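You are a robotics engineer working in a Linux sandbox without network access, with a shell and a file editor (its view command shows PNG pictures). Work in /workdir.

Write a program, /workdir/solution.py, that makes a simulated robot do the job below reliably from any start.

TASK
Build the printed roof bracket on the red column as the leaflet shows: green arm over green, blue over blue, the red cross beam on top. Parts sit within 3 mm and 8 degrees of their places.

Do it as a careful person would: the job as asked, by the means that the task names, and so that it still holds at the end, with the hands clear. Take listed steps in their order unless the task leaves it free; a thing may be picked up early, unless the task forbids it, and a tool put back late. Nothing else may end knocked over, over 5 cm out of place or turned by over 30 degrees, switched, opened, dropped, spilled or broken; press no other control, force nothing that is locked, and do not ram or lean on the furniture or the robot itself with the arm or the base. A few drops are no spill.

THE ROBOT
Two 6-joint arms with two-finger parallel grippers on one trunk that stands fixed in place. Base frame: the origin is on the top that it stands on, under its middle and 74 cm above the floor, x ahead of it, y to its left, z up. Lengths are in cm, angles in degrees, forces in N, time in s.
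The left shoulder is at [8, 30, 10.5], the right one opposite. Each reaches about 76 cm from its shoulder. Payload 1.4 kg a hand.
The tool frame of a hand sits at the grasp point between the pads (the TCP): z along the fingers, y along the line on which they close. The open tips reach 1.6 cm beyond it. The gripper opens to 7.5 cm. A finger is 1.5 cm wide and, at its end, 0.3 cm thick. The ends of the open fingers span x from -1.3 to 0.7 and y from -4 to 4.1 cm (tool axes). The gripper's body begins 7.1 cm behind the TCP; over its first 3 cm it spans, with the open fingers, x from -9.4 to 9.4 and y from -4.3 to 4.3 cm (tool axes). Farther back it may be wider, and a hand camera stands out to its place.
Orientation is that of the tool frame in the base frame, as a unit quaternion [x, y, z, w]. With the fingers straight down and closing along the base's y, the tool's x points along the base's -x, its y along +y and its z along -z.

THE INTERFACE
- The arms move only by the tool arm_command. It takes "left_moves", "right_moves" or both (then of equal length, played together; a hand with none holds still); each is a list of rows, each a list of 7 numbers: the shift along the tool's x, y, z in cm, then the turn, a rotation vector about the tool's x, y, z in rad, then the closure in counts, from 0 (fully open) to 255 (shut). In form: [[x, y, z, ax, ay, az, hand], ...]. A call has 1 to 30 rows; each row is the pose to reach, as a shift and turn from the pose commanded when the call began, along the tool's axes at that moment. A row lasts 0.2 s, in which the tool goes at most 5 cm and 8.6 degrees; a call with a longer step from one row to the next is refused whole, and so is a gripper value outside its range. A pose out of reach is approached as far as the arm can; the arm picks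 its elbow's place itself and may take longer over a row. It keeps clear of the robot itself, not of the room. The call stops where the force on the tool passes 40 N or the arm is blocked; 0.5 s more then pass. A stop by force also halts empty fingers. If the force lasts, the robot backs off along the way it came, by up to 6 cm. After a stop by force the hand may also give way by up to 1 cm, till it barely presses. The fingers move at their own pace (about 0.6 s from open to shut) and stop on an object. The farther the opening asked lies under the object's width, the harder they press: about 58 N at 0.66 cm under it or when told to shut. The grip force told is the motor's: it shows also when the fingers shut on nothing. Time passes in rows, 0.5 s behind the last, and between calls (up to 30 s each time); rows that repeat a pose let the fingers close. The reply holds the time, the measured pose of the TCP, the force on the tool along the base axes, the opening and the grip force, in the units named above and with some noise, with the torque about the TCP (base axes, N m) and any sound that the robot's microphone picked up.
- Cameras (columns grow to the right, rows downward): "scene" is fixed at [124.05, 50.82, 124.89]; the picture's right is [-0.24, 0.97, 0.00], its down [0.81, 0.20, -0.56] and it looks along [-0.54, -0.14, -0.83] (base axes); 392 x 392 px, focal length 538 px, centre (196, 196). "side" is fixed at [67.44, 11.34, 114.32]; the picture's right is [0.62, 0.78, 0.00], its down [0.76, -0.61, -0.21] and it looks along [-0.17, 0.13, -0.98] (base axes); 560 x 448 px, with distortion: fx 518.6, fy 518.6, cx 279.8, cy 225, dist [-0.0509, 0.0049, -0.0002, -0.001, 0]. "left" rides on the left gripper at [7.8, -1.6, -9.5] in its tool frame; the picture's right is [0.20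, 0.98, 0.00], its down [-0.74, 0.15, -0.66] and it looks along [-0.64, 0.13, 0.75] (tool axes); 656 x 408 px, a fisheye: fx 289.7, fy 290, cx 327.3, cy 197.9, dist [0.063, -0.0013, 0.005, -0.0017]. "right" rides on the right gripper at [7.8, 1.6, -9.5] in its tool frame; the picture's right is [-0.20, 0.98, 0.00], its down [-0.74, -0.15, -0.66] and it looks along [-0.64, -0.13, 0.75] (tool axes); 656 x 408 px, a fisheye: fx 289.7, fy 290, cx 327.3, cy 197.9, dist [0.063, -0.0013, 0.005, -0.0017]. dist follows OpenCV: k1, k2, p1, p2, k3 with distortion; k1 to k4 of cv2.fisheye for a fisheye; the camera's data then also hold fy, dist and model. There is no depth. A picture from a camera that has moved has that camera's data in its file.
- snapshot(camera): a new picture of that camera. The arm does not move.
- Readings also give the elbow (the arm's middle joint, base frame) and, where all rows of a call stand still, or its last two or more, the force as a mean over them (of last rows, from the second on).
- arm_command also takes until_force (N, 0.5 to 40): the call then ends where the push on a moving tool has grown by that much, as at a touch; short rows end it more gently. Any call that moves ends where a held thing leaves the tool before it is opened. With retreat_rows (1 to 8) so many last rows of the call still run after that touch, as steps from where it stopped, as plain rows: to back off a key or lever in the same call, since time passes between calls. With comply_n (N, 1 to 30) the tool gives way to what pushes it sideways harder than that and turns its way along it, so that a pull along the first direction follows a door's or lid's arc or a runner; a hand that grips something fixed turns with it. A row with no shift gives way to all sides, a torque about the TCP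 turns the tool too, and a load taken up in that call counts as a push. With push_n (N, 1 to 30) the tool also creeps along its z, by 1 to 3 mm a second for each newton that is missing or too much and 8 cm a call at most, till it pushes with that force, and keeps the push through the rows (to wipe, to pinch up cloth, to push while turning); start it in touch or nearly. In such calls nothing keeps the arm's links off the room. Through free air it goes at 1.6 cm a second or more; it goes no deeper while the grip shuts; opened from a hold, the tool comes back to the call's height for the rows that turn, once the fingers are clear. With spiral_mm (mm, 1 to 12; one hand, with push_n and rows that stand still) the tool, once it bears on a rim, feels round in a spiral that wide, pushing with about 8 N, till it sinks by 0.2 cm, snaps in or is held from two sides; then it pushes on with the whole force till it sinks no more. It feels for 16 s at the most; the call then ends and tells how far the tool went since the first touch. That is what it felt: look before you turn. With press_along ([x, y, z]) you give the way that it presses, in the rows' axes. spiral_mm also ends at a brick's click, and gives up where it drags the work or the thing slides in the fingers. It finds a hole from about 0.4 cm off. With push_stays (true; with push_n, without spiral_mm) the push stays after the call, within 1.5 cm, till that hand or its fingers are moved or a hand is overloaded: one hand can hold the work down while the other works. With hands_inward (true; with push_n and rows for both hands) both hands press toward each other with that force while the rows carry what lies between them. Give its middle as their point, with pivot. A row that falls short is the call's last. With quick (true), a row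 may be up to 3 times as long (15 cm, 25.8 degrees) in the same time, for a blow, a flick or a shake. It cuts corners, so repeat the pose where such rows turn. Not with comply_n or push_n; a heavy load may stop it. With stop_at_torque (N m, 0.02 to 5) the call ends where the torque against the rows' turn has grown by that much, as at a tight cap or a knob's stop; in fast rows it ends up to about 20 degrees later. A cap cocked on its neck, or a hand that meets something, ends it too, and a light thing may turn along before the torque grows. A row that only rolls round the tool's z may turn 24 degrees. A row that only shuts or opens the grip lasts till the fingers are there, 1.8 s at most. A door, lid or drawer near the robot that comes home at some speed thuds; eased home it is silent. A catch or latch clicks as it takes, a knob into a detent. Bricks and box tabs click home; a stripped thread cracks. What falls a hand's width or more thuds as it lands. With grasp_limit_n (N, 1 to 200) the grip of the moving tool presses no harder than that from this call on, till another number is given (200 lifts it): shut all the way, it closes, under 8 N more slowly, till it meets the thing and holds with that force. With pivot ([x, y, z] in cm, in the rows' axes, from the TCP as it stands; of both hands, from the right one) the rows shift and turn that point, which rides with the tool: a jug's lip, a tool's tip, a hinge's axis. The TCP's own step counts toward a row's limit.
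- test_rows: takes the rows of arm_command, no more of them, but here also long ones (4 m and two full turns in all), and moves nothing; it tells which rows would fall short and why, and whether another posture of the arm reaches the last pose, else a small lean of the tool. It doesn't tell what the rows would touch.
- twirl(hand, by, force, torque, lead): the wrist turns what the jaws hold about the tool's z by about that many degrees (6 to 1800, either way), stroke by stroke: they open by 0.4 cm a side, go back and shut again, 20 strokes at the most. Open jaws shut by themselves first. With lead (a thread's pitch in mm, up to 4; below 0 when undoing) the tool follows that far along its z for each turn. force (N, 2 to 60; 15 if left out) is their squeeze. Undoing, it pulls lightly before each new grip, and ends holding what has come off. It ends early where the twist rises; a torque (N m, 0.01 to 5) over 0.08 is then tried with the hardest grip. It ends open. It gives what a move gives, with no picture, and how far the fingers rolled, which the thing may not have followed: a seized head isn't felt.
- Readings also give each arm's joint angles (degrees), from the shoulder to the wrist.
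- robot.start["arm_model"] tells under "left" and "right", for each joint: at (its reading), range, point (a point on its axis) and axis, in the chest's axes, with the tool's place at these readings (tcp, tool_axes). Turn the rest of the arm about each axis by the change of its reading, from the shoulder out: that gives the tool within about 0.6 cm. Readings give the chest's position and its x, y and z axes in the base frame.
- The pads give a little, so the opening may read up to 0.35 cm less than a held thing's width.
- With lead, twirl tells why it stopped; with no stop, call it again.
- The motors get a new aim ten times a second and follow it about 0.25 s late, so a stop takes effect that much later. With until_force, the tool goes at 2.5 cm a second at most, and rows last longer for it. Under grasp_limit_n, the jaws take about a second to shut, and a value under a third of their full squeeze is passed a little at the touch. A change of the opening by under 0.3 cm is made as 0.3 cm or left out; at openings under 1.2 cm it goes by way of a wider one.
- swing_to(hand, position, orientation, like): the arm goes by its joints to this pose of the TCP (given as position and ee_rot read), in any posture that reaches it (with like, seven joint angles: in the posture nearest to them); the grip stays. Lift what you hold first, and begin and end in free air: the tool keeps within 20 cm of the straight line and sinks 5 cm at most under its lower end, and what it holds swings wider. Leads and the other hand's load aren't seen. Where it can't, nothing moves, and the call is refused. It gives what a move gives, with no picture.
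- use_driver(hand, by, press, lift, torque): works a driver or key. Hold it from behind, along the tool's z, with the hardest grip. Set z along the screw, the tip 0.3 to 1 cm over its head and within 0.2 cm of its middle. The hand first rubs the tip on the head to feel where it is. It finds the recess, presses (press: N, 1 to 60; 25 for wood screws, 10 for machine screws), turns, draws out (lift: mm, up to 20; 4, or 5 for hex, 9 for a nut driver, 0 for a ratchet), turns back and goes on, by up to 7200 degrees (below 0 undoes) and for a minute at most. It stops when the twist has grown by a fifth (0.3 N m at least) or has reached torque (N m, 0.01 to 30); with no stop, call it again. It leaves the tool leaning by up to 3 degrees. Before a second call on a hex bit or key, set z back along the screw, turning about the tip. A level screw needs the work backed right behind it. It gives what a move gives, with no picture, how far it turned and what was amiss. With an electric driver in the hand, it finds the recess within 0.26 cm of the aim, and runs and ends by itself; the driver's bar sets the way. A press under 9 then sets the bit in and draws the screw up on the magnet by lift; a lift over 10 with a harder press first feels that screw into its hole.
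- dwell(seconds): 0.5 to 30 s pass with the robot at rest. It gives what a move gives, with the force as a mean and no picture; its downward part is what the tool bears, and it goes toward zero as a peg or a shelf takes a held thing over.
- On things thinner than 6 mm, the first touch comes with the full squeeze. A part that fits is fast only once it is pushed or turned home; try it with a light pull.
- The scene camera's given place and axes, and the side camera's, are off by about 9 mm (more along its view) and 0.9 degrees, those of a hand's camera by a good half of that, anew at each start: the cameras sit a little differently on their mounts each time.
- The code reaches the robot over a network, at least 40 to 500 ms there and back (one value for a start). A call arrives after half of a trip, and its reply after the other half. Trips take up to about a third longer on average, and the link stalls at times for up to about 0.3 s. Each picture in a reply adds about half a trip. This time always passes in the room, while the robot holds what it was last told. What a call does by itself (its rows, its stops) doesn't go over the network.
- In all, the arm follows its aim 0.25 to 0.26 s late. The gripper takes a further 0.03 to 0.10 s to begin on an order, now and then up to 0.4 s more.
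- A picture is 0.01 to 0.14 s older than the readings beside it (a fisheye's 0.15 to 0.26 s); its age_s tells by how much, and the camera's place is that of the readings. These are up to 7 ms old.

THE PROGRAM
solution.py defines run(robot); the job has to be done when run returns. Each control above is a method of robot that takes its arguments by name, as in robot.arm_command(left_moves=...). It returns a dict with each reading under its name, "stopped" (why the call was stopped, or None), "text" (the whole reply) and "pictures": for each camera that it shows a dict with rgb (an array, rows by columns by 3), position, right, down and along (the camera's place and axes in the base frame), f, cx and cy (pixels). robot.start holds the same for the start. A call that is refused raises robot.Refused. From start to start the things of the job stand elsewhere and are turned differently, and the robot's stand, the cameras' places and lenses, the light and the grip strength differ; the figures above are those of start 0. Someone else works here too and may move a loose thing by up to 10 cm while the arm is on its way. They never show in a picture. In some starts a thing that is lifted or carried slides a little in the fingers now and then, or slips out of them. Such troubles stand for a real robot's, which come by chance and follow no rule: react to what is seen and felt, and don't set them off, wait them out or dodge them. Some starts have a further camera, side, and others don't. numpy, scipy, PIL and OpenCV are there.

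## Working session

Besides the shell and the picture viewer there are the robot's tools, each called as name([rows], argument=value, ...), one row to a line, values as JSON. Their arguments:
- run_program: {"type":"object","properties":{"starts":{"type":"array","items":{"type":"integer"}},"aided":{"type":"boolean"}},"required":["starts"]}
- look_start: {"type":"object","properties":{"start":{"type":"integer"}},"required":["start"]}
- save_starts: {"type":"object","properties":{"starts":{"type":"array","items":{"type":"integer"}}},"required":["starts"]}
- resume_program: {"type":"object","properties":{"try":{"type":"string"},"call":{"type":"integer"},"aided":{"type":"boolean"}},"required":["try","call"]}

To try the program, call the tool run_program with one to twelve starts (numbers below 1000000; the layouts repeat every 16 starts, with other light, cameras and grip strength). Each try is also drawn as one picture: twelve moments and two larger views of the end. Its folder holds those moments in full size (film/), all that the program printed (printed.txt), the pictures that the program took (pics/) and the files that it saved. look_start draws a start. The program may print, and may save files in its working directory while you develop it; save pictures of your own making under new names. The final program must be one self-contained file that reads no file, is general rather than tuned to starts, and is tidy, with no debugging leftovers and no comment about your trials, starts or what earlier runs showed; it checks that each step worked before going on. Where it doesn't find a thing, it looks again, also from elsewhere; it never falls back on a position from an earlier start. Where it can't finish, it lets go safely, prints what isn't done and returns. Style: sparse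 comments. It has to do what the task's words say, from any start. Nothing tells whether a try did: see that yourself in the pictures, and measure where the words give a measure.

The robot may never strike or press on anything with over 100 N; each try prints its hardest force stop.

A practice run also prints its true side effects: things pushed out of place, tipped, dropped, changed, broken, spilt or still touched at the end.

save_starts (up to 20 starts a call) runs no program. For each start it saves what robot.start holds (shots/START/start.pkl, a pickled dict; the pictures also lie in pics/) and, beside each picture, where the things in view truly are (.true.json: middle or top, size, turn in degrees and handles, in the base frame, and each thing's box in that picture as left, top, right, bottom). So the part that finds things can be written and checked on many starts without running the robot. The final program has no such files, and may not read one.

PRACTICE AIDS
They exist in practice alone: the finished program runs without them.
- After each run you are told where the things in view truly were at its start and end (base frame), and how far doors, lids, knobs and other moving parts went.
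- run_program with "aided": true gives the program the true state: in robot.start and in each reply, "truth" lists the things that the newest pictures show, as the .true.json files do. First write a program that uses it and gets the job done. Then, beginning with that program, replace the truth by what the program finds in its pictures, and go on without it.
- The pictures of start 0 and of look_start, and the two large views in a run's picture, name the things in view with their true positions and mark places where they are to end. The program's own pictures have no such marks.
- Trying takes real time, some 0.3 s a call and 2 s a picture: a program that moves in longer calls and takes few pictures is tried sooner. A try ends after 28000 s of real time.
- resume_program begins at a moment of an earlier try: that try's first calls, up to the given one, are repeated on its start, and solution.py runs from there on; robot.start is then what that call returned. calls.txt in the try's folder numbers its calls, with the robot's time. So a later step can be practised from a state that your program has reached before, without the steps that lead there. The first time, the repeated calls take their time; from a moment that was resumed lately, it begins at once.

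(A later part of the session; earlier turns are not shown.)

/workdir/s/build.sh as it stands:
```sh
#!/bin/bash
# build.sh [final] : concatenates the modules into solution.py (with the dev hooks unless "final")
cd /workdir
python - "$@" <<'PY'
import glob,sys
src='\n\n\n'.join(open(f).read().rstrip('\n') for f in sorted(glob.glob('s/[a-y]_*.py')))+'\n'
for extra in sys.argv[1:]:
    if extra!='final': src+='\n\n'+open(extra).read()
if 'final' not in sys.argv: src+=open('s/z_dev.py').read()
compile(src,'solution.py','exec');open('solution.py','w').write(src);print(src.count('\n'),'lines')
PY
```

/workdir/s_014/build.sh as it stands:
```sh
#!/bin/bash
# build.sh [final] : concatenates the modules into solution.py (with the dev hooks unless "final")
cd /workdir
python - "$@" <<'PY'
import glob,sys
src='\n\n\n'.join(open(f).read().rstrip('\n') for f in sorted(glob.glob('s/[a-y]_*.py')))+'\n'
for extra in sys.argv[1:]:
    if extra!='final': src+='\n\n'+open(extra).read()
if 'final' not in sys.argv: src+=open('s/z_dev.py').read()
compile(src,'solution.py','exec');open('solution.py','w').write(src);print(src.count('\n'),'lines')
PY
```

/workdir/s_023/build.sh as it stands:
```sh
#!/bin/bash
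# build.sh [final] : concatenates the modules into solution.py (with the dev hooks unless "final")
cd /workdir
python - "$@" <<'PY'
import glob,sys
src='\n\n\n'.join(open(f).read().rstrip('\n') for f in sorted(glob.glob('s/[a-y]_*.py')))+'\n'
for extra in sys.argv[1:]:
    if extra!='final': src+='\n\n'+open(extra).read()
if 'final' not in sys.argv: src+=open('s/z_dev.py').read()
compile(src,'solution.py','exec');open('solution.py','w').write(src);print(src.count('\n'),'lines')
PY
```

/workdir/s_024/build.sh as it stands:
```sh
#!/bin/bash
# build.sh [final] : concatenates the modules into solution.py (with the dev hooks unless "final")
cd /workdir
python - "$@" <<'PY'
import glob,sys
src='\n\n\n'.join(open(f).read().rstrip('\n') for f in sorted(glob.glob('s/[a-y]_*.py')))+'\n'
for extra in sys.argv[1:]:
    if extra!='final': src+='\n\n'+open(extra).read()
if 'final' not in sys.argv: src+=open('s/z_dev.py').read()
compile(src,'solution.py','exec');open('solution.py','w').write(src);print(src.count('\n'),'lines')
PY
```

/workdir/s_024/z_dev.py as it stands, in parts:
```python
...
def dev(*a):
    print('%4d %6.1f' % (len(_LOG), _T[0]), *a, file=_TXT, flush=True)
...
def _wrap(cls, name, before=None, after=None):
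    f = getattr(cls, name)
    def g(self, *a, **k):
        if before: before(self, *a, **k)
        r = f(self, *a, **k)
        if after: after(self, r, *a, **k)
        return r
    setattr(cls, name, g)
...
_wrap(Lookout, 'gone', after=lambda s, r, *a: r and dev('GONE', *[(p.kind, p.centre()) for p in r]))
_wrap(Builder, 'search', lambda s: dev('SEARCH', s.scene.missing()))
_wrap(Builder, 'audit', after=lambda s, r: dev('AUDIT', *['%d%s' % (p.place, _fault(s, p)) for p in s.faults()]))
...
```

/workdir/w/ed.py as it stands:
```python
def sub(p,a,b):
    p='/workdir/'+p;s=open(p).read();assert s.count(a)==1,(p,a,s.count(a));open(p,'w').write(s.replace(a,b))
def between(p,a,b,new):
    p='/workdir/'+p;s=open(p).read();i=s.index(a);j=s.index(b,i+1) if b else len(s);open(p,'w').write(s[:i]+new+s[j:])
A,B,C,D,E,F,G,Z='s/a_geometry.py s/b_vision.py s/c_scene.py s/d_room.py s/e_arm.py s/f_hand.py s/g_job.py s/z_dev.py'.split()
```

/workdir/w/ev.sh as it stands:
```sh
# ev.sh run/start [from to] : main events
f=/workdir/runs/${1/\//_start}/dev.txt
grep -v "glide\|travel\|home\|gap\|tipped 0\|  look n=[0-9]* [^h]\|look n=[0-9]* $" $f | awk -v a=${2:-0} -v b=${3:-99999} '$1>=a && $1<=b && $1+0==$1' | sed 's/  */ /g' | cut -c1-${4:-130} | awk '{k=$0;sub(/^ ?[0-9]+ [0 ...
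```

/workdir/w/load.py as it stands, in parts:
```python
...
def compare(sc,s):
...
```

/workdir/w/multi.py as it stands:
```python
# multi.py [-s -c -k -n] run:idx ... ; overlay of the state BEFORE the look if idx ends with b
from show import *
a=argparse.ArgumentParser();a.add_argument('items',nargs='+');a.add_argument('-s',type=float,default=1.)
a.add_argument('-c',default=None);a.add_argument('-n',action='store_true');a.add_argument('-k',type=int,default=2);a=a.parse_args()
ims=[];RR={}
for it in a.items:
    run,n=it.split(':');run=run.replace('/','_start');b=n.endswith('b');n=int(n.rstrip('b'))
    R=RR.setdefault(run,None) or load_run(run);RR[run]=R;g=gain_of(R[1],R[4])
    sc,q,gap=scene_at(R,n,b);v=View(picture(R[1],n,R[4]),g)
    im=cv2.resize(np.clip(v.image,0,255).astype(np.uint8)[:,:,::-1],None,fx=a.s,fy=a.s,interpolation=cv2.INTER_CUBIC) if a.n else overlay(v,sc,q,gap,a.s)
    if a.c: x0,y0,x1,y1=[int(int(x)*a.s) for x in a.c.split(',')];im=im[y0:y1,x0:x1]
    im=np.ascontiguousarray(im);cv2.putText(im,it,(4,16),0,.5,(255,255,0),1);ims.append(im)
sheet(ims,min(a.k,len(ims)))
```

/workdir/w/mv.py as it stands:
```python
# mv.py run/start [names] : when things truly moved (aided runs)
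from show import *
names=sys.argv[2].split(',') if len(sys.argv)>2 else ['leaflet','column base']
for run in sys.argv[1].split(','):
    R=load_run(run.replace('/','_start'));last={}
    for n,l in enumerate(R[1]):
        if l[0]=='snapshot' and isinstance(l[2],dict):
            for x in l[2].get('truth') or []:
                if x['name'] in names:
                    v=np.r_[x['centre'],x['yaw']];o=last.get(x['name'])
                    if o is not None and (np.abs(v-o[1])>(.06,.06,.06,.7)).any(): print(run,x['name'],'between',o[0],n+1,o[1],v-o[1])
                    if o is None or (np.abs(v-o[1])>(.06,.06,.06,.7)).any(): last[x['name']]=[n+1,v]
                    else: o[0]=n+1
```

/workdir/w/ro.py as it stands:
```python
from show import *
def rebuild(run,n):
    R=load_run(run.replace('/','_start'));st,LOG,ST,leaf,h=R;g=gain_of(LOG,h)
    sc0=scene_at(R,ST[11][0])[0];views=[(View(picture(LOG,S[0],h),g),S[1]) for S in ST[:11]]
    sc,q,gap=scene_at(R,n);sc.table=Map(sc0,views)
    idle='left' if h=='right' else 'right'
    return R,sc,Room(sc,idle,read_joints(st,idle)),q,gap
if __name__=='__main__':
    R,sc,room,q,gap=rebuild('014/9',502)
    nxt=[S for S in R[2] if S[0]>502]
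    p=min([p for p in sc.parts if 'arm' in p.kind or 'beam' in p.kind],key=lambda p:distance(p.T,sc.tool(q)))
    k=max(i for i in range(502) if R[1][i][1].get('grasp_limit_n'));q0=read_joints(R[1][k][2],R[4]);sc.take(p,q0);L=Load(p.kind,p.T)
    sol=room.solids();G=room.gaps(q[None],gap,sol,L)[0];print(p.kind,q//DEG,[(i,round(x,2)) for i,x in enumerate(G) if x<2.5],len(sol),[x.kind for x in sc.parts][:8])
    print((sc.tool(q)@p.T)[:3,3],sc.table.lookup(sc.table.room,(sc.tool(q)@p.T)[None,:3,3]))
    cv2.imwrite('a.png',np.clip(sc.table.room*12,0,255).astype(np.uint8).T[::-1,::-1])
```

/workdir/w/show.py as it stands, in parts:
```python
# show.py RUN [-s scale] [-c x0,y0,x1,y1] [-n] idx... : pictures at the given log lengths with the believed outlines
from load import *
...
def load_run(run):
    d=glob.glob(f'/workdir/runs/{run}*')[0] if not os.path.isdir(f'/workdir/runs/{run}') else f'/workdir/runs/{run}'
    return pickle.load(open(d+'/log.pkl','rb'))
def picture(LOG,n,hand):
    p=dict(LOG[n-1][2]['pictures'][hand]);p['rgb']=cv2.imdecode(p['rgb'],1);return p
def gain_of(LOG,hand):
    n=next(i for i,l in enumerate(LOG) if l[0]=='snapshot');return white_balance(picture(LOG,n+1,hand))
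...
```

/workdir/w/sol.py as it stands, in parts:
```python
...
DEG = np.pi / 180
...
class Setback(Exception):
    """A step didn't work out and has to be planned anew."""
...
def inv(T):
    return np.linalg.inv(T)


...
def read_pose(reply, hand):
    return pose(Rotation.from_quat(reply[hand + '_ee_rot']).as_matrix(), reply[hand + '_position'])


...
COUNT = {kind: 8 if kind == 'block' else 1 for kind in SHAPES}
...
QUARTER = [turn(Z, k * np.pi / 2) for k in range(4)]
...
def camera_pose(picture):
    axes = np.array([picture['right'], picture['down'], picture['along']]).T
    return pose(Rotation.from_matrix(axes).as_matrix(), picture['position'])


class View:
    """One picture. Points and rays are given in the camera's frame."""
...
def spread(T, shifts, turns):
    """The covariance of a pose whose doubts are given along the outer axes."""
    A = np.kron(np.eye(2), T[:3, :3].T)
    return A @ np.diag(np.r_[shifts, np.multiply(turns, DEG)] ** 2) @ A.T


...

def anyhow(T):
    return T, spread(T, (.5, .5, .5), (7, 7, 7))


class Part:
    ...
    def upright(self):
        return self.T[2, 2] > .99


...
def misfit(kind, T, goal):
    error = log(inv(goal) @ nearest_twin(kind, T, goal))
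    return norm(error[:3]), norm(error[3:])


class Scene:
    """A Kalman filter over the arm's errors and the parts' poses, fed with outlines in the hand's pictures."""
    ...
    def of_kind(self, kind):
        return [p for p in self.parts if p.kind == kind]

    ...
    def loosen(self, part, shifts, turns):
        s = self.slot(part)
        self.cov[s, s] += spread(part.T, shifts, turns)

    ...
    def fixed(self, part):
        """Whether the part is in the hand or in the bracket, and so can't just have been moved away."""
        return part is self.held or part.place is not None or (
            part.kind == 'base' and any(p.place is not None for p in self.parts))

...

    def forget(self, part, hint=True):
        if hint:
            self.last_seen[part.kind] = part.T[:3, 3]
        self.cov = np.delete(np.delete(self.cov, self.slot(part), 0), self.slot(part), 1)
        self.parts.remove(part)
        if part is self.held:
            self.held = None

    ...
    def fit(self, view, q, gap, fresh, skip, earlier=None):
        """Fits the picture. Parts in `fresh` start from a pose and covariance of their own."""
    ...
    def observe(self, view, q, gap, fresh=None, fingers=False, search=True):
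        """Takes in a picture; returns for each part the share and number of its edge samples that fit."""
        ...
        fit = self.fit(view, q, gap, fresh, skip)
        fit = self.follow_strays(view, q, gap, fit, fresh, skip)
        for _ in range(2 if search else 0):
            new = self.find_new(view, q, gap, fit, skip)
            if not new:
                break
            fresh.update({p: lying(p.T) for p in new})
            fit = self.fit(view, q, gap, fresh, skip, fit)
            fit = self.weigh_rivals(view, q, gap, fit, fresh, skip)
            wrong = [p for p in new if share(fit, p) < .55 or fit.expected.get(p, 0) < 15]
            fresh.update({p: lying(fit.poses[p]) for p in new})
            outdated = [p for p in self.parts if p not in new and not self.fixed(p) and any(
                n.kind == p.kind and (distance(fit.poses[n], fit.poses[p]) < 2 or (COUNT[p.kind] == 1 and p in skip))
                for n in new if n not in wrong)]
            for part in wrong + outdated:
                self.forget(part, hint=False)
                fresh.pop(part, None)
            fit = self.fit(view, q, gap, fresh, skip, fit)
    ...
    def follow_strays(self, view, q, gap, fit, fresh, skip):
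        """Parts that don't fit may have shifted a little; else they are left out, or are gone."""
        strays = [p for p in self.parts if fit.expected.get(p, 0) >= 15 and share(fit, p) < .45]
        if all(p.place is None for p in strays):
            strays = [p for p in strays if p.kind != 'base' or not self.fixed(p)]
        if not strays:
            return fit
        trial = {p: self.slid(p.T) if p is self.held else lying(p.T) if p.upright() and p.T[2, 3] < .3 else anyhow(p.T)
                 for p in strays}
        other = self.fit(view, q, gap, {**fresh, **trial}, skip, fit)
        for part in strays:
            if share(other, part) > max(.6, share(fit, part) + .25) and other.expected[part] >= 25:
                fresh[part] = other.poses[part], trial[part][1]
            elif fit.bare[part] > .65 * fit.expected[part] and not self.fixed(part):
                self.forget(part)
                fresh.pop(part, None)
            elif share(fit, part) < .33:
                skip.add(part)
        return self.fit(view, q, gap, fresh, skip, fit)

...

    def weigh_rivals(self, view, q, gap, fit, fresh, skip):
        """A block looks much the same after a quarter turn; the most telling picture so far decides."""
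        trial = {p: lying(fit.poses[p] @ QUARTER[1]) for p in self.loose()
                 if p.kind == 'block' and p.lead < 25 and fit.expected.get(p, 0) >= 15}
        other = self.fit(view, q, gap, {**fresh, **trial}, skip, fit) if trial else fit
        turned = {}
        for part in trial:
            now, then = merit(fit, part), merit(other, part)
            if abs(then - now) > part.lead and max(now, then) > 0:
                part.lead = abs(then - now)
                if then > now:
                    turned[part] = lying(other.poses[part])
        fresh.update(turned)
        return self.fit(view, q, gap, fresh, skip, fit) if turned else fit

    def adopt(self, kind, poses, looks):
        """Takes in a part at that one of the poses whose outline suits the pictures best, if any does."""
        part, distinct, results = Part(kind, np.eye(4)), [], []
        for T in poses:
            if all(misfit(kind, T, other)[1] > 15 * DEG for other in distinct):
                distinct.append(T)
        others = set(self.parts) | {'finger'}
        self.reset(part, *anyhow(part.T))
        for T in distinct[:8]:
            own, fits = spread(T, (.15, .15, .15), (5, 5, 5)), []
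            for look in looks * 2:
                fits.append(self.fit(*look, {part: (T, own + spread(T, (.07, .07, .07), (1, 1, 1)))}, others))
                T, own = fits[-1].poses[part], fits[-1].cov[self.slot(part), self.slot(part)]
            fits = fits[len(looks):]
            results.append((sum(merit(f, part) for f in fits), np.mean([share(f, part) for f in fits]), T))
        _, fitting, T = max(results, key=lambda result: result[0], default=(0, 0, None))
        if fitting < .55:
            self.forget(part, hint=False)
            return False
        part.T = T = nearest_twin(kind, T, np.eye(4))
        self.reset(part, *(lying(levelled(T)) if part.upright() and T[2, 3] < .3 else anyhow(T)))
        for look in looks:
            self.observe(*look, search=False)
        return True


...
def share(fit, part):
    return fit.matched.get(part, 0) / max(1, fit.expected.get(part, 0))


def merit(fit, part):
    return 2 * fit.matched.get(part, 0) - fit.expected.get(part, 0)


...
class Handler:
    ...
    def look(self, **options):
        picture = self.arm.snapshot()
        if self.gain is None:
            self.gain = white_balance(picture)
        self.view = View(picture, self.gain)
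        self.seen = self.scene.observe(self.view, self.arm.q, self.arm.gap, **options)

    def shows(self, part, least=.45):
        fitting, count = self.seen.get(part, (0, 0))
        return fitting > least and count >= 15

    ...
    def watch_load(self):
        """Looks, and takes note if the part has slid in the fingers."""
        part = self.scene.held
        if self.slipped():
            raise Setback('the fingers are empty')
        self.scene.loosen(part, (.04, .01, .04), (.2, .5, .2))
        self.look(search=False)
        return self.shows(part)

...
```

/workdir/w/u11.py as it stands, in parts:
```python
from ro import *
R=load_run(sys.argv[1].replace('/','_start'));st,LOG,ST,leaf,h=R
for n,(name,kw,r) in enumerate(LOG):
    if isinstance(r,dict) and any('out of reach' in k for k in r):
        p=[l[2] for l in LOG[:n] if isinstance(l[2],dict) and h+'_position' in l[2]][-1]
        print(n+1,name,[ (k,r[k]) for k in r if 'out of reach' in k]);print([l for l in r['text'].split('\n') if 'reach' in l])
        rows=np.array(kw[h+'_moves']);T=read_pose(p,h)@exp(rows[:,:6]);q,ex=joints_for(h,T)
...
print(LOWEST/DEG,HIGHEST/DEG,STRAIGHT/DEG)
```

```bash
cd /workdir/w && python - <<'E'
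from ed import *
between(C,'    def weigh_rivals','    def adopt','''    def weigh_rivals(self, view, q, gap, fit, fresh, skip, parts):
        """A block looks much the same after a quarter turn; each picture votes on which turn it has."""
        blocks = [p for p in parts if p.kind == 'block' and fit.expected.get(p, 0) >= 15 and (p.lead < 60 or share(fit, p) < .8)]
        if not blocks:
            return fit
        trials = [{p: nearly(fit.poses[p] @ Q, p.upright() and not self.fixed(p)) for p in blocks} for Q in QUARTER[:2]]
        now, then = (self.fit(view, q, gap, {**fresh, **trial}, skip, fit) for trial in trials)
        for part in blocks:
            if max(share(now, part), share(then, part)) > .6:
                part.lead = min(80, part.lead + np.clip(merit(now, part) - merit(then, part), -30, 30))
        turned = [p for p in blocks if p.lead < 0]
        for part in turned:
            fresh[part], part.lead = (then.poses[part], trials[1][part][1]), -part.lead
        return self.fit(view, q, gap, fresh, skip, fit) if turned else fit

''')
sub(C,'''def anyhow(T):''','''def nearly(T, level):
    return T, spread(T, (.3, .3, .015), (.12, .12, 5)) if level else spread(T, (.2, .2, .2), (1.5, 1.5, 1.5))


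def anyhow(T):''')
sub(C,'''            fit = self.weigh_rivals(view, q, gap, fit, fresh, skip)
            wrong''','''            fit = self.weigh_rivals(view, q, gap, fit, fresh, skip, new)
            wrong''')
sub(C,'''        fit = self.weigh_rivals(view, q, gap, fit, fresh, skip)
        self.errors''','''        fit = self.weigh_rivals(view, q, gap, fit, fresh, skip, [p for p in self.parts if p.support])
        self.errors''')
E
grep -n "support\b" ../s/*.py | grep -v supports; grep -n "lead" ../s/*.py; for r in 40 42 47 51 41 43; do echo == $r; bash ev.sh 024/$r | grep -A1 -B3 "SETBACK\|GONE" | grep -v "held 0.9\|held 1.0" | cut -c1-125; done
```

```text
../s/c_scene.py:34:        self.support = 0
../s/c_scene.py:274:        fit = self.weigh_rivals(view, q, gap, fit, fresh, skip, [p for p in self.parts if p.support])
../s/c_scene.py:278:            part.support += fit.matched.get(part, 0)
../s/g_job.py:30:        return max(self.scene.of_kind('base'), key=lambda p: p.support)
../s/c_scene.py:35:        self.lead = 0
../s/c_scene.py:323:        blocks = [p for p in parts if p.kind == 'block' and fit.expected.get(p, 0) >= 15 and (p.lead < 60 or share(fit, p) < .8)]
../s/c_scene.py:330:                part.lead = min(80, part.lead + np.clip(merit(now, part) - merit(then, part), -30, 30))
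../s/c_scene.py:331:        turned = [p for p in blocks if p.lead < 0]
../s/c_scene.py:333:            fresh[part], part.lead = (then.poses[part], trials[1][part][1]), -part.lead
../s/f_hand.py:179:        part.lead = 0
../s/f_hand.py:274:        part.lead = 0
== 40
 425 794.6 look n=15 held 0.86/22 [-0.1 0.4 -0.8 0.2 0.4 0.1]
 439 821.0 WIGGLE long blue arm [1.6 -1.8 7.1 0.0 0.0 0.0]
 439 821.0 SETBACK the long blue arm does not go in
 440 823.4 PUT [44.64 28.48 12.67] tilt 0
== 42
 277 494.1 look n=15 held 0.89/54 [-0.2 -0.2 -0.0 -0.1 0.1 0.1]
 292 521.9 WIGGLE block [-0.4 -0.2 2.6 0.0 0.0 0.0]
 292 521.9 SETBACK the block does not go in
 293 524.2 PUT [ 44.85 -36.18 11.49] tilt 1
--
 472 812.9 PLACED 10 block [0.2 -0.6 -0.6 -0.0 -0.1 -0.6] goal [0.1 -0.6 -0.6 -0.0 -0.0 -0.6] (0.9436619718309859, 71)
 472 812.9 PICK 0.8 block [ 16.06 -33.07 0.01] grasp [-0.4 0. 2.1] lean -0 [ -3. -26. 150. 59. -2. 38.]
 477 823.8 SETBACK right hand out of reach, approached as far as the arm can
 478 826.2 PICK 0.8 block [ 16.06 -33.07 0.01] grasp [-0.4 0. 2.1] lean -0 [ -3. -27. 149. 60. -2. 38.]
 484 834.5 SETBACK right hand out of reach, approached as far as the arm can
 485 837.0 PICK 0.8 block [ 16.06 -33.07 0.01] grasp [0. 0.31 2.15] lean -7 [-31. -16. 145. 60. 0. -24.]
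--
 539 933.9 WIGGLE block [0.9 -1.4 -0.6 0.0 0.0 0.0]
 542 938.2 PLACED 11 block [-0.6 0.8 -1.2 0.8 0.3 -0.9] goal [-1.0 0.7 -1.1 -0.0 0.0 0.3] (0.8490566037735849, 53)
 542 938.2 PICK cross beam [ 67.53 -62.45 -0. ] grasp [0. 5.28 1.76] lean 45 [-30. 65. 37. 35. 3. 5.]
 547 946.2 SETBACK the cross beam does not show where it was
 547 946.2 SEARCH ['cross beam']
--
 591 1027.2 WIGGLE cross beam [-0.7 -0.4 -1.4 0.0 0.0 0.0]
 592 1027.2 SETBACK the cross beam does not go in
 593 1030.3 PUT [ 48.67 -33.14 16.25] tilt 1
== 47
 279 532.5 PLACED 1 short green arm [-0.2 0.2 0.3 0.3 -0.4 -0.3] goal [-1.2 0.0 0.3 0.0 0.0 -0.0] (0.9594594594594594, 74)
 279 532.5 PICK short blue arm [18.41 2.71 0. ] grasp [-4.36 0. 2.04] lean 23 [-61. 9. 117. 35. 19. 50.]
 281 538.1 GONE ('short blue arm', array([18.41, 2.71, 1.55]))
 281 538.1 SETBACK the short blue arm does not show where it was
 281 538.1 SEARCH ['short blue arm']
--
 693 1192.3 WIGGLE cross beam [2.7 2.0 6.0 0.0 0.0 0.0]
 693 1192.3 SETBACK the cross beam does not go in
 694 1194.4 PUT [47.98 28.8 16.29] tilt 0
== 51
 425 774.9 WIGGLE long blue arm [3.7 -2.3 7.2 0.0 0.0 0.0]
 425 774.9 SETBACK the long blue arm does not go in
 426 777.0 PUT [ 31.44 -34.98 12.68] tilt 0
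== 41
 101 192.2 PUT [58.75 46.59 0. ] tilt 0
 104 197.6 look n=15 held 0.45/104 [0.0 0.4 -0.5 -0.1 0.8 0.2] CB:0.45/104 B:0.62/34
 111 208.4 PICK 0.8 block [63.7 26.47 -0.03] grasp [-0.7 0. 2.06] lean 30 [-4. 57. 46. 47. 2. 0.]
 113 215.4 GONE ('cross beam', array([59.03, 46.73, 1. ]))
 113 215.4 SETBACK the cross beam does not show where it was
 113 215.4 SEARCH ['cross beam']
== 43
 106 210.1 PLACED 0 cap [0.0 -0.0 0.2 0.1 0.0 0.4] goal [0.0 0.0 0.0 0.0 0.0 0.0] (1.0, 99)
 106 210.1 PICK short green arm [ 43.53 -18.88 0.02] grasp [-5.49 0. 2.49] lean 7 [ 12. 31. 86. 65. 8. 105.]
 120 238.8 PUT [ 36.42 -30.57 9.1 ] tilt 0
 122 242.8 GONE ('long green arm', array([39.13, -9.62, 1.55]))
 122 242.8 SETBACK the long green arm does not show where it was
 122 242.8 PUT [ 36.42 -30.57 9.1 ] tilt 0
```

```bash
cd /workdir/w && python mv.py 024/41 "cross beam" | awk '$5>100 && $5<125'; python mv.py 024/42 "cross beam" | head -2; python mv.py 024/43 "long green arm" | head -1;  python mv.py 024/47 "short blue arm" | head -1; for r in 40 51 47 42 41 38 43; do python rel.py 024/$r | tr '|' '\n' | grep "SB\|LG\|LB\|CB" | awk 'NR%2==0' | tr '\n' '|'; echo; done; awk '$1>=421 && $1<=462' ../runs/024_start40/dev.txt | cut -c1-100
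```

```text
024/41 cross beam between 101 103 [  63.    26.1    8.7 -131. ] [-5.3 20.3 -2.8 51. ]
024/41 cross beam between 104 111 [ 57.7  46.4   5.9 -80. ] [ 1.   0.6 -4.9  0. ]
024/41 cross beam between 111 113 [ 58.7  47.    1.  -80. ] [ 7.3 -1.1  0.   1. ]
024/42 cross beam between 568 575 [ 66.2 -63.1   1.   68. ] [-18.5  28.9  21.9  60. ]
024/42 cross beam between 576 580 [ 47.7 -34.2  22.9 128. ] [ 0.1  0.4 -4.4  0. ]
024/43 long green arm between 315 320 [ 29.4  -5.7   1.6 -41. ] [  6.1 -24.7  18.8 -87. ]
024/47 short blue arm between 279 281 [ 19.9   3.1   1.6 172. ] [-3.9  4.1  0.   2. ]
 236 SB z15.1 [0.1 0.1 -0.3] y0.1 | 396 LG z19.1 [-0.4 -0.1 0.7] y-0.0 | 425 LB z19.3 [-0.8 0.8 1.6] y0.3 | 443 LB z19.0 [-0.6 1.0 1.3] y0.5 | 612 CB z22.3 [0.3 -0.2 1.0] y0.2 |
 205 SB z11.8 [-1.6 0.8 1.6] y-1.1 | 382 LG z14.0 [1.5 1.7 -0.4] y-0.4 | 414 LB z15.5 [-1.6 1.1 2.1] y-0.0 | 433 LB z15.5 [-2.0 1.3 1.4] y-0.7 | 601 CB z17.5 [0.1 0.0 -0.5] y0.0|
 315 SB z11.9 [0.4 -0.1 0.5] y1.0 | 482 LG z14.1 [-0.6 -1.3 1.1] y-0.1 | 521 LB z15.6 [-0.3 0.3 1.4] y-0.3 | 686 CB z17.6 [-0.5 -0.3 0.8] y0.1 | 701 CB z17.7 [-0.9 -0.0 0.7] y-0.2|
 143 SB z12.0 [-0.2 1.9 1.8] y0.7 | 328 LG z13.9 [-0.4 -0.2 0.4] y-0.0 | 365 LB z15.4 [-0.1 1.8 1.3] y0.8 | 580 CB z17.5 [0.2 0.5 0.2] y-0.0 | 600 CB z17.6 [0.1 -0.2 0.2] y0.1|
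 340 SB z14.7 [-0.9 0.0 0.6] y0.0 | 509 LG z18.1 [-0.4 -0.5 1.3] y0.2 | 540 LB z18.4 [0.1 0.0 0.4] y0.4 | 737 CB z21.9 [-0.3 -0.2 1.1] y0.5 |
 276 SB z12.0 [-0.5 0.7 0.3] y-1.0 | 438 LG z13.8 [-1.2 0.3 1.1] y-0.7 | 466 LB z15.6 [-1.0 -0.3 1.2] y-0.7 | 639 CB z17.5 [0.5 0.3 1.4] y-0.5|
 159 SB z11.8 [0.6 0.1 0.5] y-0.2 | 325 LG z14.1 [-0.3 0.3 2.1] y-0.1 | 355 LB z15.6 [0.7 0.6 0.8] y-0.4 | 530 CB z17.6 [0.1 0.5 0.2] y-0.7|
 422  788.5   gap 1.74
 422  788.5 PUT [44.73 28.46 12.68] tilt 0
 423  794.6     travel 2 free 2.2 [ 0.05 -0.33  0.35  0.17  0.37  0.09]
 425  794.6   look n=15 held 0.86/22 [-0.1 0.4 -0.8 0.2 0.4 0.1]
 426  797.8     glide [-1.2 1.6 -2.4 0.6 0.9 -0.1]
 427  799.4     glide [0.1 -0.5 -0.8 -0.3 0.1 -0.0]
 428  801.0     glide [0.1 0.1 0.8 -0.1 -0.3 0.1]
 429  801.0   look n=15 held 0.95/20 [0.3 0.4 -0.3 0.3 0.2 0.0]
 434  807.9     home 0.09 [-0.1 -0.0 0.1 0.1 -0.2 -0.0]
 435  809.8     glide [0.2 0.2 -1.1 -0.0 0.2 -0.1]
 437  812.2     home 0.57 [0.6 0.3 0.0 -0.1 0.1 -0.2]
 438  814.2     glide [1.3 -1.2 6.3 0.0 -0.5 -0.1]
 439  821.0 WIGGLE long blue arm [1.6 -1.8 7.1 0.0 0.0 0.0]
 439  821.0 SETBACK the long blue arm does not go in
 440  823.4 PUT [44.64 28.48 12.67] tilt 0
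 441  825.0     travel 1 free 2.1 [ 0.07  0.05  0.32  0.11 -0.07 -0.02]
 443  825.0   look n=15 held 0.90/20 [-0.2 0.4 -0.8 0.3 0.5 0.0]
 444  828.2     glide [-1.0 -0.3 -2.0 0.0 0.9 -0.2]
 445  829.9     glide [-0.2 -0.2 -0.5 0.2 -0.1 0.1]
 446  831.4     glide [-0.3 0.7 1.5 0.1 0.1 0.2]
 447  831.4   look n=15 held 1.00/19 [0.2 0.3 -0.2 0.3 0.3 -0.0]
 454  840.5     home 0.28 [0.2 0.1 0.5 0.1 -0.2 -0.1]
 455  842.5     glide [1.0 -0.2 0.0 0.1 0.0 -0.1]
 458  846.2     home 0.55 [-0.4 -0.4 -0.1 0.1 -0.1 -0.0]
 459  848.2     glide [0.1 -0.6 0.2 0.1 -0.0 -0.1]
 460  848.2     tipped 0.00
 461  850.6     glide [0.1 -0.5 0.6 0.1 -0.0 -0.1]
```

```bash
cd /workdir/w && python u11.py 024/42 | grep -v "^ *\[" | cut -c1-250; awk '$1>=542 && $1<=570' ../runs/024_start42/dev.txt | cut -c1-130 | grep -v "glide\|home"; python multi.py -s 1 024/42:547 024/41:104
```

```text
477 arm_command [('right hand out of reach, approached as far as the arm can', "row 3 (row 3: the arm would meet the robot's body; short by 0.5 cm and 0.0 degrees)")]
from [ -2.67 -29.3  136.32  76.52  -2.04  38.99] to [ -2.5  -29.21 138.26  74.69  -2.1   38.9 ]
484 arm_command [('right hand out of reach, approached as far as the arm can', "row 3 (row 3: the arm would meet the robot's body; short by 0.5 cm and 0.0 degrees)")]
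from [ -2.21 -29.5  135.81  77.4   -2.01  38.6 ] to [ -2.09 -29.4  137.96  75.14  -1.99  38.6 ]
 542  938.2   look n=15 
 542  938.2 PLACED 11 block [-0.6 0.8 -1.2 0.8 0.3 -0.9] goal [-1.0 0.7 -1.1 -0.0 0.0 0.3] (0.8490566037735849, 53)
 542  938.2 PICK cross beam [ 67.53 -62.45  -0.  ] grasp [0.   5.28 1.76] lean 45 [-30.  65.  37.  35.   3.   5.]
 544  944.6     travel 1 free 2.5 [ 0.14  0.36 -1.49  1.3   0.08  0.22]
 547  946.2   look n=15  CB:0.00/99
 547  946.2 SETBACK the cross beam does not show where it was
 547  946.2 SEARCH ['cross beam']
 548  950.6     travel 1 free 2.1 [ 0.17  0.46 -0.26 -0.12 -0.14 -0.43]
 550  952.0   look n=14 
 551  955.9     travel 1 free 3.0 [-0.15  0.93 -1.03  0.64 -0.09  0.38]
 552  955.9   look n=14 
 553  960.0     travel 1 free 3.0 [ 0.02 -0.76  0.93 -0.26  0.39 -0.25]
 554  960.0   look n=14 
 555  963.3     travel 1 free 3.0 [ 0.04  0.19  0.41 -0.66  0.17 -0.4 ]
 556  963.3   look n=14 
 557  967.2     travel 1 free 3.0 [-0.11  0.14  0.04  0.14  0.22  0.34]
 558  967.2   look n=14 
 558  967.2 ADOPT True cross beam [ 67.5  -62.55   1.  ] up [ 0. -0.  1.]
 558  967.2 PICK cross beam [ 67.5  -62.55  -0.  ] grasp [-5.28  0.    1.76] lean 45 [-30.  65.  36.  35.   3.   5.]
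 560  977.3     travel 1 free 2.5 [-0.03  0.38 -1.42  0.75 -0.25  0.17]
 563  978.9   look n=15 
 568  986.2   look n=15 
```

View /workdir/w/a.png

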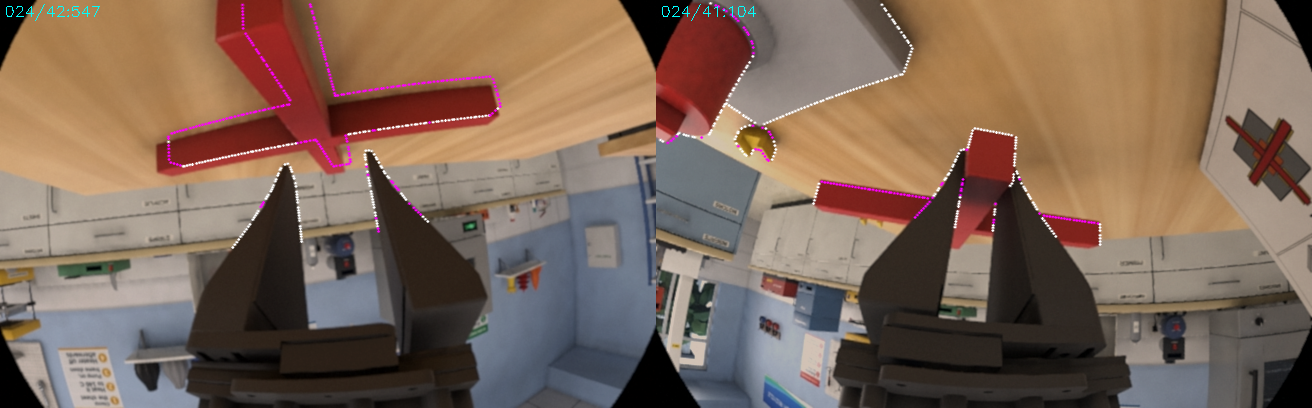

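```bash
cd /workdir/w && python - <<'E'
from ed import *
sub(C,"if fit.expected.get(p, 0) >= 15 and share(fit, p) < .45]","if fit.expected.get(p, 0) >= 15 and share(fit, p) < (.72 if p is self.held else .45)]")
sub(C,"if share(other, part) > max(.6, share(fit, part) + .25) and other.expected[part] >= 25:","if share(other, part) > np.clip(share(fit, part) + .25, .6, .88) and other.expected[part] >= 25:")
sub(F,'''        self.scene.loosen(part, (.04, .01, .04), (.2, .5, .2))
        self.look(search=False)
        return self.shows(part)''','''        before = part.T
        self.scene.loosen(part, (.04, .01, .04), (.2, .5, .2))
        self.look(search=False)
        if misfit(part.kind, part.T, before)[1] > 45 * DEG:
            raise Setback(f'the {part.kind} is held otherwise than thought')
        return self.shows(part)''')
sub(Z,"_wrap(Builder, 'search'","_wrap(Scene, 'weigh_rivals', after=lambda s, r, v, q, g, fit, *a: [dev('FLIP', p.T[:3, 3], p.place, p.lead) for p in s.parts if misfit(p.kind, r.poses[p], fit.poses[p])[1] > 1 and len(_LOG) > 31])\n_wrap(Builder, 'search'")
E
cat > u14.py <<'E'
# replay a run's program against its logged replies up to a call (open loop): only looks are redone
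from show import *
run=sys.argv[1];N=int(sys.argv[2]);R=load_run(run.replace('/','_start'));st,LOG,ST,leaf,h=R;g=gain_of(LOG,h)
sc=Scene(h,inv(read_pose(st,h))@camera_pose(st['pictures'][h]));t=time.time()
for k,(n,q,gap,err,parts) in enumerate(ST):
    if n>N or any(p[3] for p in parts): break
    if k==11: sc.leaflet=leaf
    sc.observe(View(picture(LOG,n,h),g),q,gap,fingers=k<3)
G,c=compare(sc,int(run.split('/')[1]))
print(run,'t%.0f'%(time.time()-t),len(c),[(x[2],int(x[3])) for x in c if x[0]=='block'],[x for x in c if x[1]>1])
E
export OMP_NUM_THREADS=1 OPENBLAS_NUM_THREADS=1; for r in 44 43 40 41 38 42 47 51; do python u14.py 024/$r 45; done
```

```text
024/44 t10 15 [(0.1, 60), (0.3, 66), (0.2, 67), (0.3, 78), (0.2, 65), (0.2, 53), (0.4, 60), (0.4, 68)] []
024/43 t15 13 [(0.3, 31), (0.9, 6), (0.1, 60), (0.2, 79), (0.4, 80), (0.8, 56), (0.5, 69), (0.3, 71)] [('long green arm', 5.7, 0.6, 0)]
024/40 t12 15 [(2.2, 54), (0.3, 57), (0.4, 80), (0.3, 74), (0.4, 24), (0.1, 14), (0.4, 69), (0.3, 32)] []
024/41 t13 15 [(0.5, 37), (1.2, 32), (0.3, 65), (0.5, 17), (2.0, 27), (0.7, 2), (0.6, 13), (0.1, 75)] []
024/38 t10 15 [(0.7, 36), (1.0, 50), (0.2, 45), (1.2, 31), (0.1, 55), (0.1, 63), (0.0, 10), (0.3, 74)] []
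024/42 t11 15 [(0.5, 18), (0.5, 80), (0.2, 45), (0.6, 71), (0.3, 20), (0.2, 71), (0.1, 43), (0.5, 60)] []
024/47 t10 15 [(1.1, 71), (0.2, 67), (0.2, 60), (0.6, 70), (0.0, 48), (0.1, 44), (84.0, 2), (0.6, 42)] []
024/51 t10 15 [(0.3, 21), (1.5, 74), (0.1, 61), (0.2, 67), (0.3, 66), (0.5, 41), (0.5, 61), (0.8, 34)] []
```

```bash
cd /workdir/w && awk '$1<=76' ../runs/024_start43/dev.txt | cut -c1-130 | grep -v "glide\|home\|travel"; python multi.py -s 1 024/43:14 024/43:16 024/43:18 024/43:20
```

```text
   4    8.6   look n=3  B:0.68/22
   6   11.8   look n=3 
   8   16.9   look n=8 
  10   20.4   look n=10  B:0.55/22 B:0.65/26 B:0.68/25
  12   24.4   look n=13  B:0.69/16
  14   29.0   look n=13  B:0.59/17 LG:0.68/65
  16   33.3   look n=13  LG:0.48/33
  18   38.6   look n=13  B:0.69/29 LG:0.00/99
  20   42.2   look n=14  B:0.68/28 LG:0.38/80
  22   46.6   look n=14 
  24   49.8   look n=14  B:0.65/20 B:0.62/24 LG:0.41/34
  27   58.2   look n=14  B:0.38/16 B:0.67/39 B:0.64/28
  29   62.6   look n=14  LG:0.35/104
  31   67.2   look n=14  LG:0.59/39
  31   67.2 SEARCH ['short green arm', 'short blue arm']
  33   71.6   look n=14  LG:0.46/54
  36   81.3   look n=14  LG:0.52/54 B:0.69/29
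  38   85.7   look n=14  B:0.60/20 B:0.37/19
  40   89.4   look n=14  P:0.67/128 B:0.55/20
  42   92.9   look n=14 
  44   98.8   look n=14  LG:0.00/99
  47  108.4   look n=15  B:0.56/32 LG:0.00/99
  47  108.4 SEARCH ['short blue arm']
  49  113.7   look n=16 
  49  113.7 PICK 0.8 block [ 29.03 -39.58   0.  ] grasp [ 0.49 -0.    2.04] lean 7 [-25.   3. 125.  46.  -2. -17.]
  54  124.2   look n=16 
  58  130.1   look n=16 
  64  139.6   gap 2.94
  64  139.6 PUT [ 40.29 -54.36   0.  ] tilt 0
  67  142.5   look n=16 held 1.00/59 [-0.1 -0.3 -0.6 -0.1 0.5 0.1] P:0.56/86
  74  153.5   look n=16  P:0.64/91 SG:0.67/15
  74  153.5 PICK cap [ 16.12 -32.17  -0.  ] grasp [1.29 0.   2.85] lean -8 [ 13. -18. 145.  61.  -4.  35.]
```

View /workdir/w/a.png

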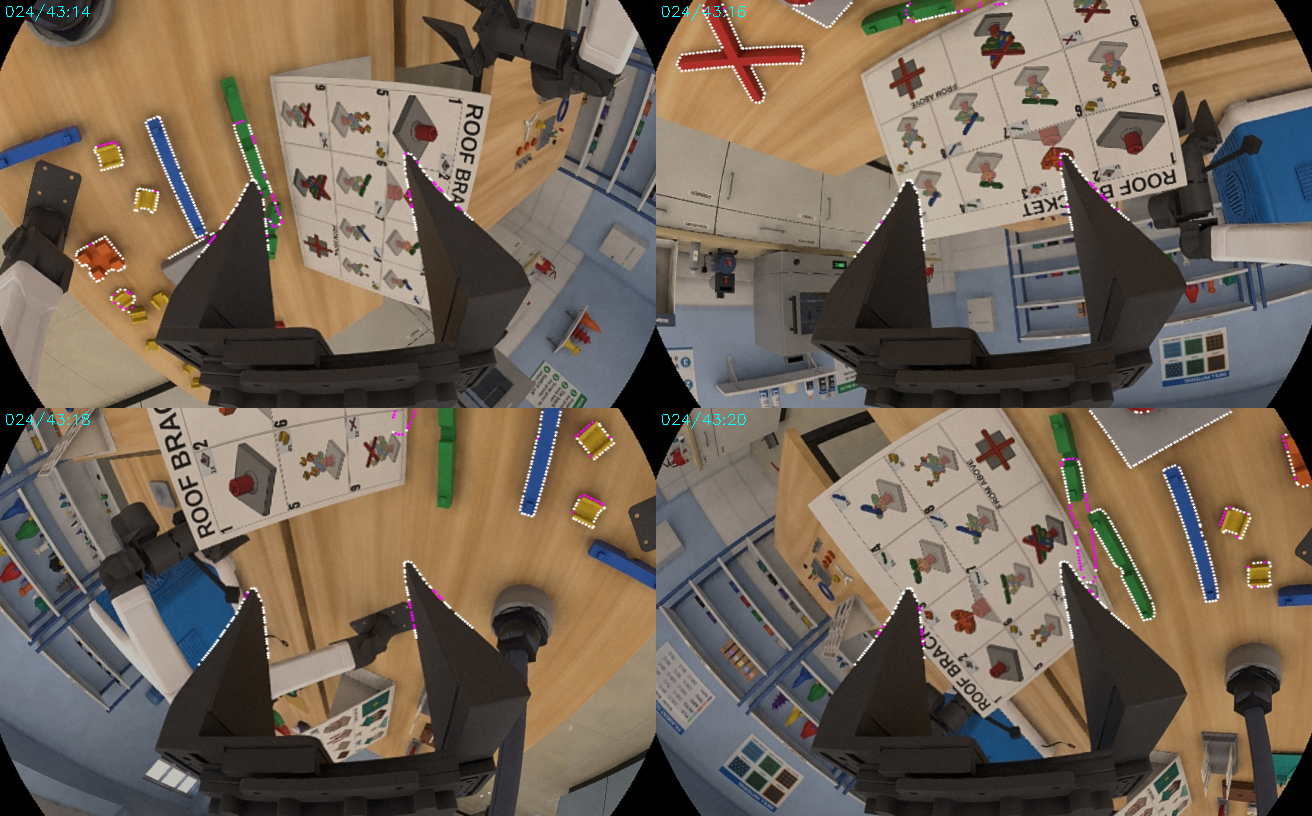

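```bash
cd /workdir/w && python - <<'E'
from ed import *
sub(C,'''            elif fit.bare[part] > .65 * fit.expected[part] and not self.fixed(part):''','''            elif not self.fixed(part) and (fit.bare[part] > .65 * fit.expected[part] or self.surplus(part.kind)):''')
sub(C,'''    def forget(self''','''    def surplus(self, kind):
        return len(self.of_kind(kind)) > COUNT[kind]

    def forget(self''')
E
export OMP_NUM_THREADS=1 OPENBLAS_NUM_THREADS=1; for r in 43 44; do python u14.py 024/$r 45; done; python fake.py 11; cd ..; s/build.sh; rm -rf s_025; cp -r s s_025
```

```text
024/43 t13 13 [(0.3, 31), (0.9, 6), (0.1, 60), (0.2, 79), (0.4, 80), (0.8, 56), (0.5, 69), (0.3, 71)] [('long green arm', 5.7, 0.6, 0)]
024/44 t10 15 [(0.1, 60), (0.3, 66), (0.2, 67), (0.3, 78), (0.2, 65), (0.2, 53), (0.4, 60), (0.4, 68)] []
11 B* C SG SB B B B B LG LB B B B B CB calls 253 rows 1720 t21
2545 lines
```

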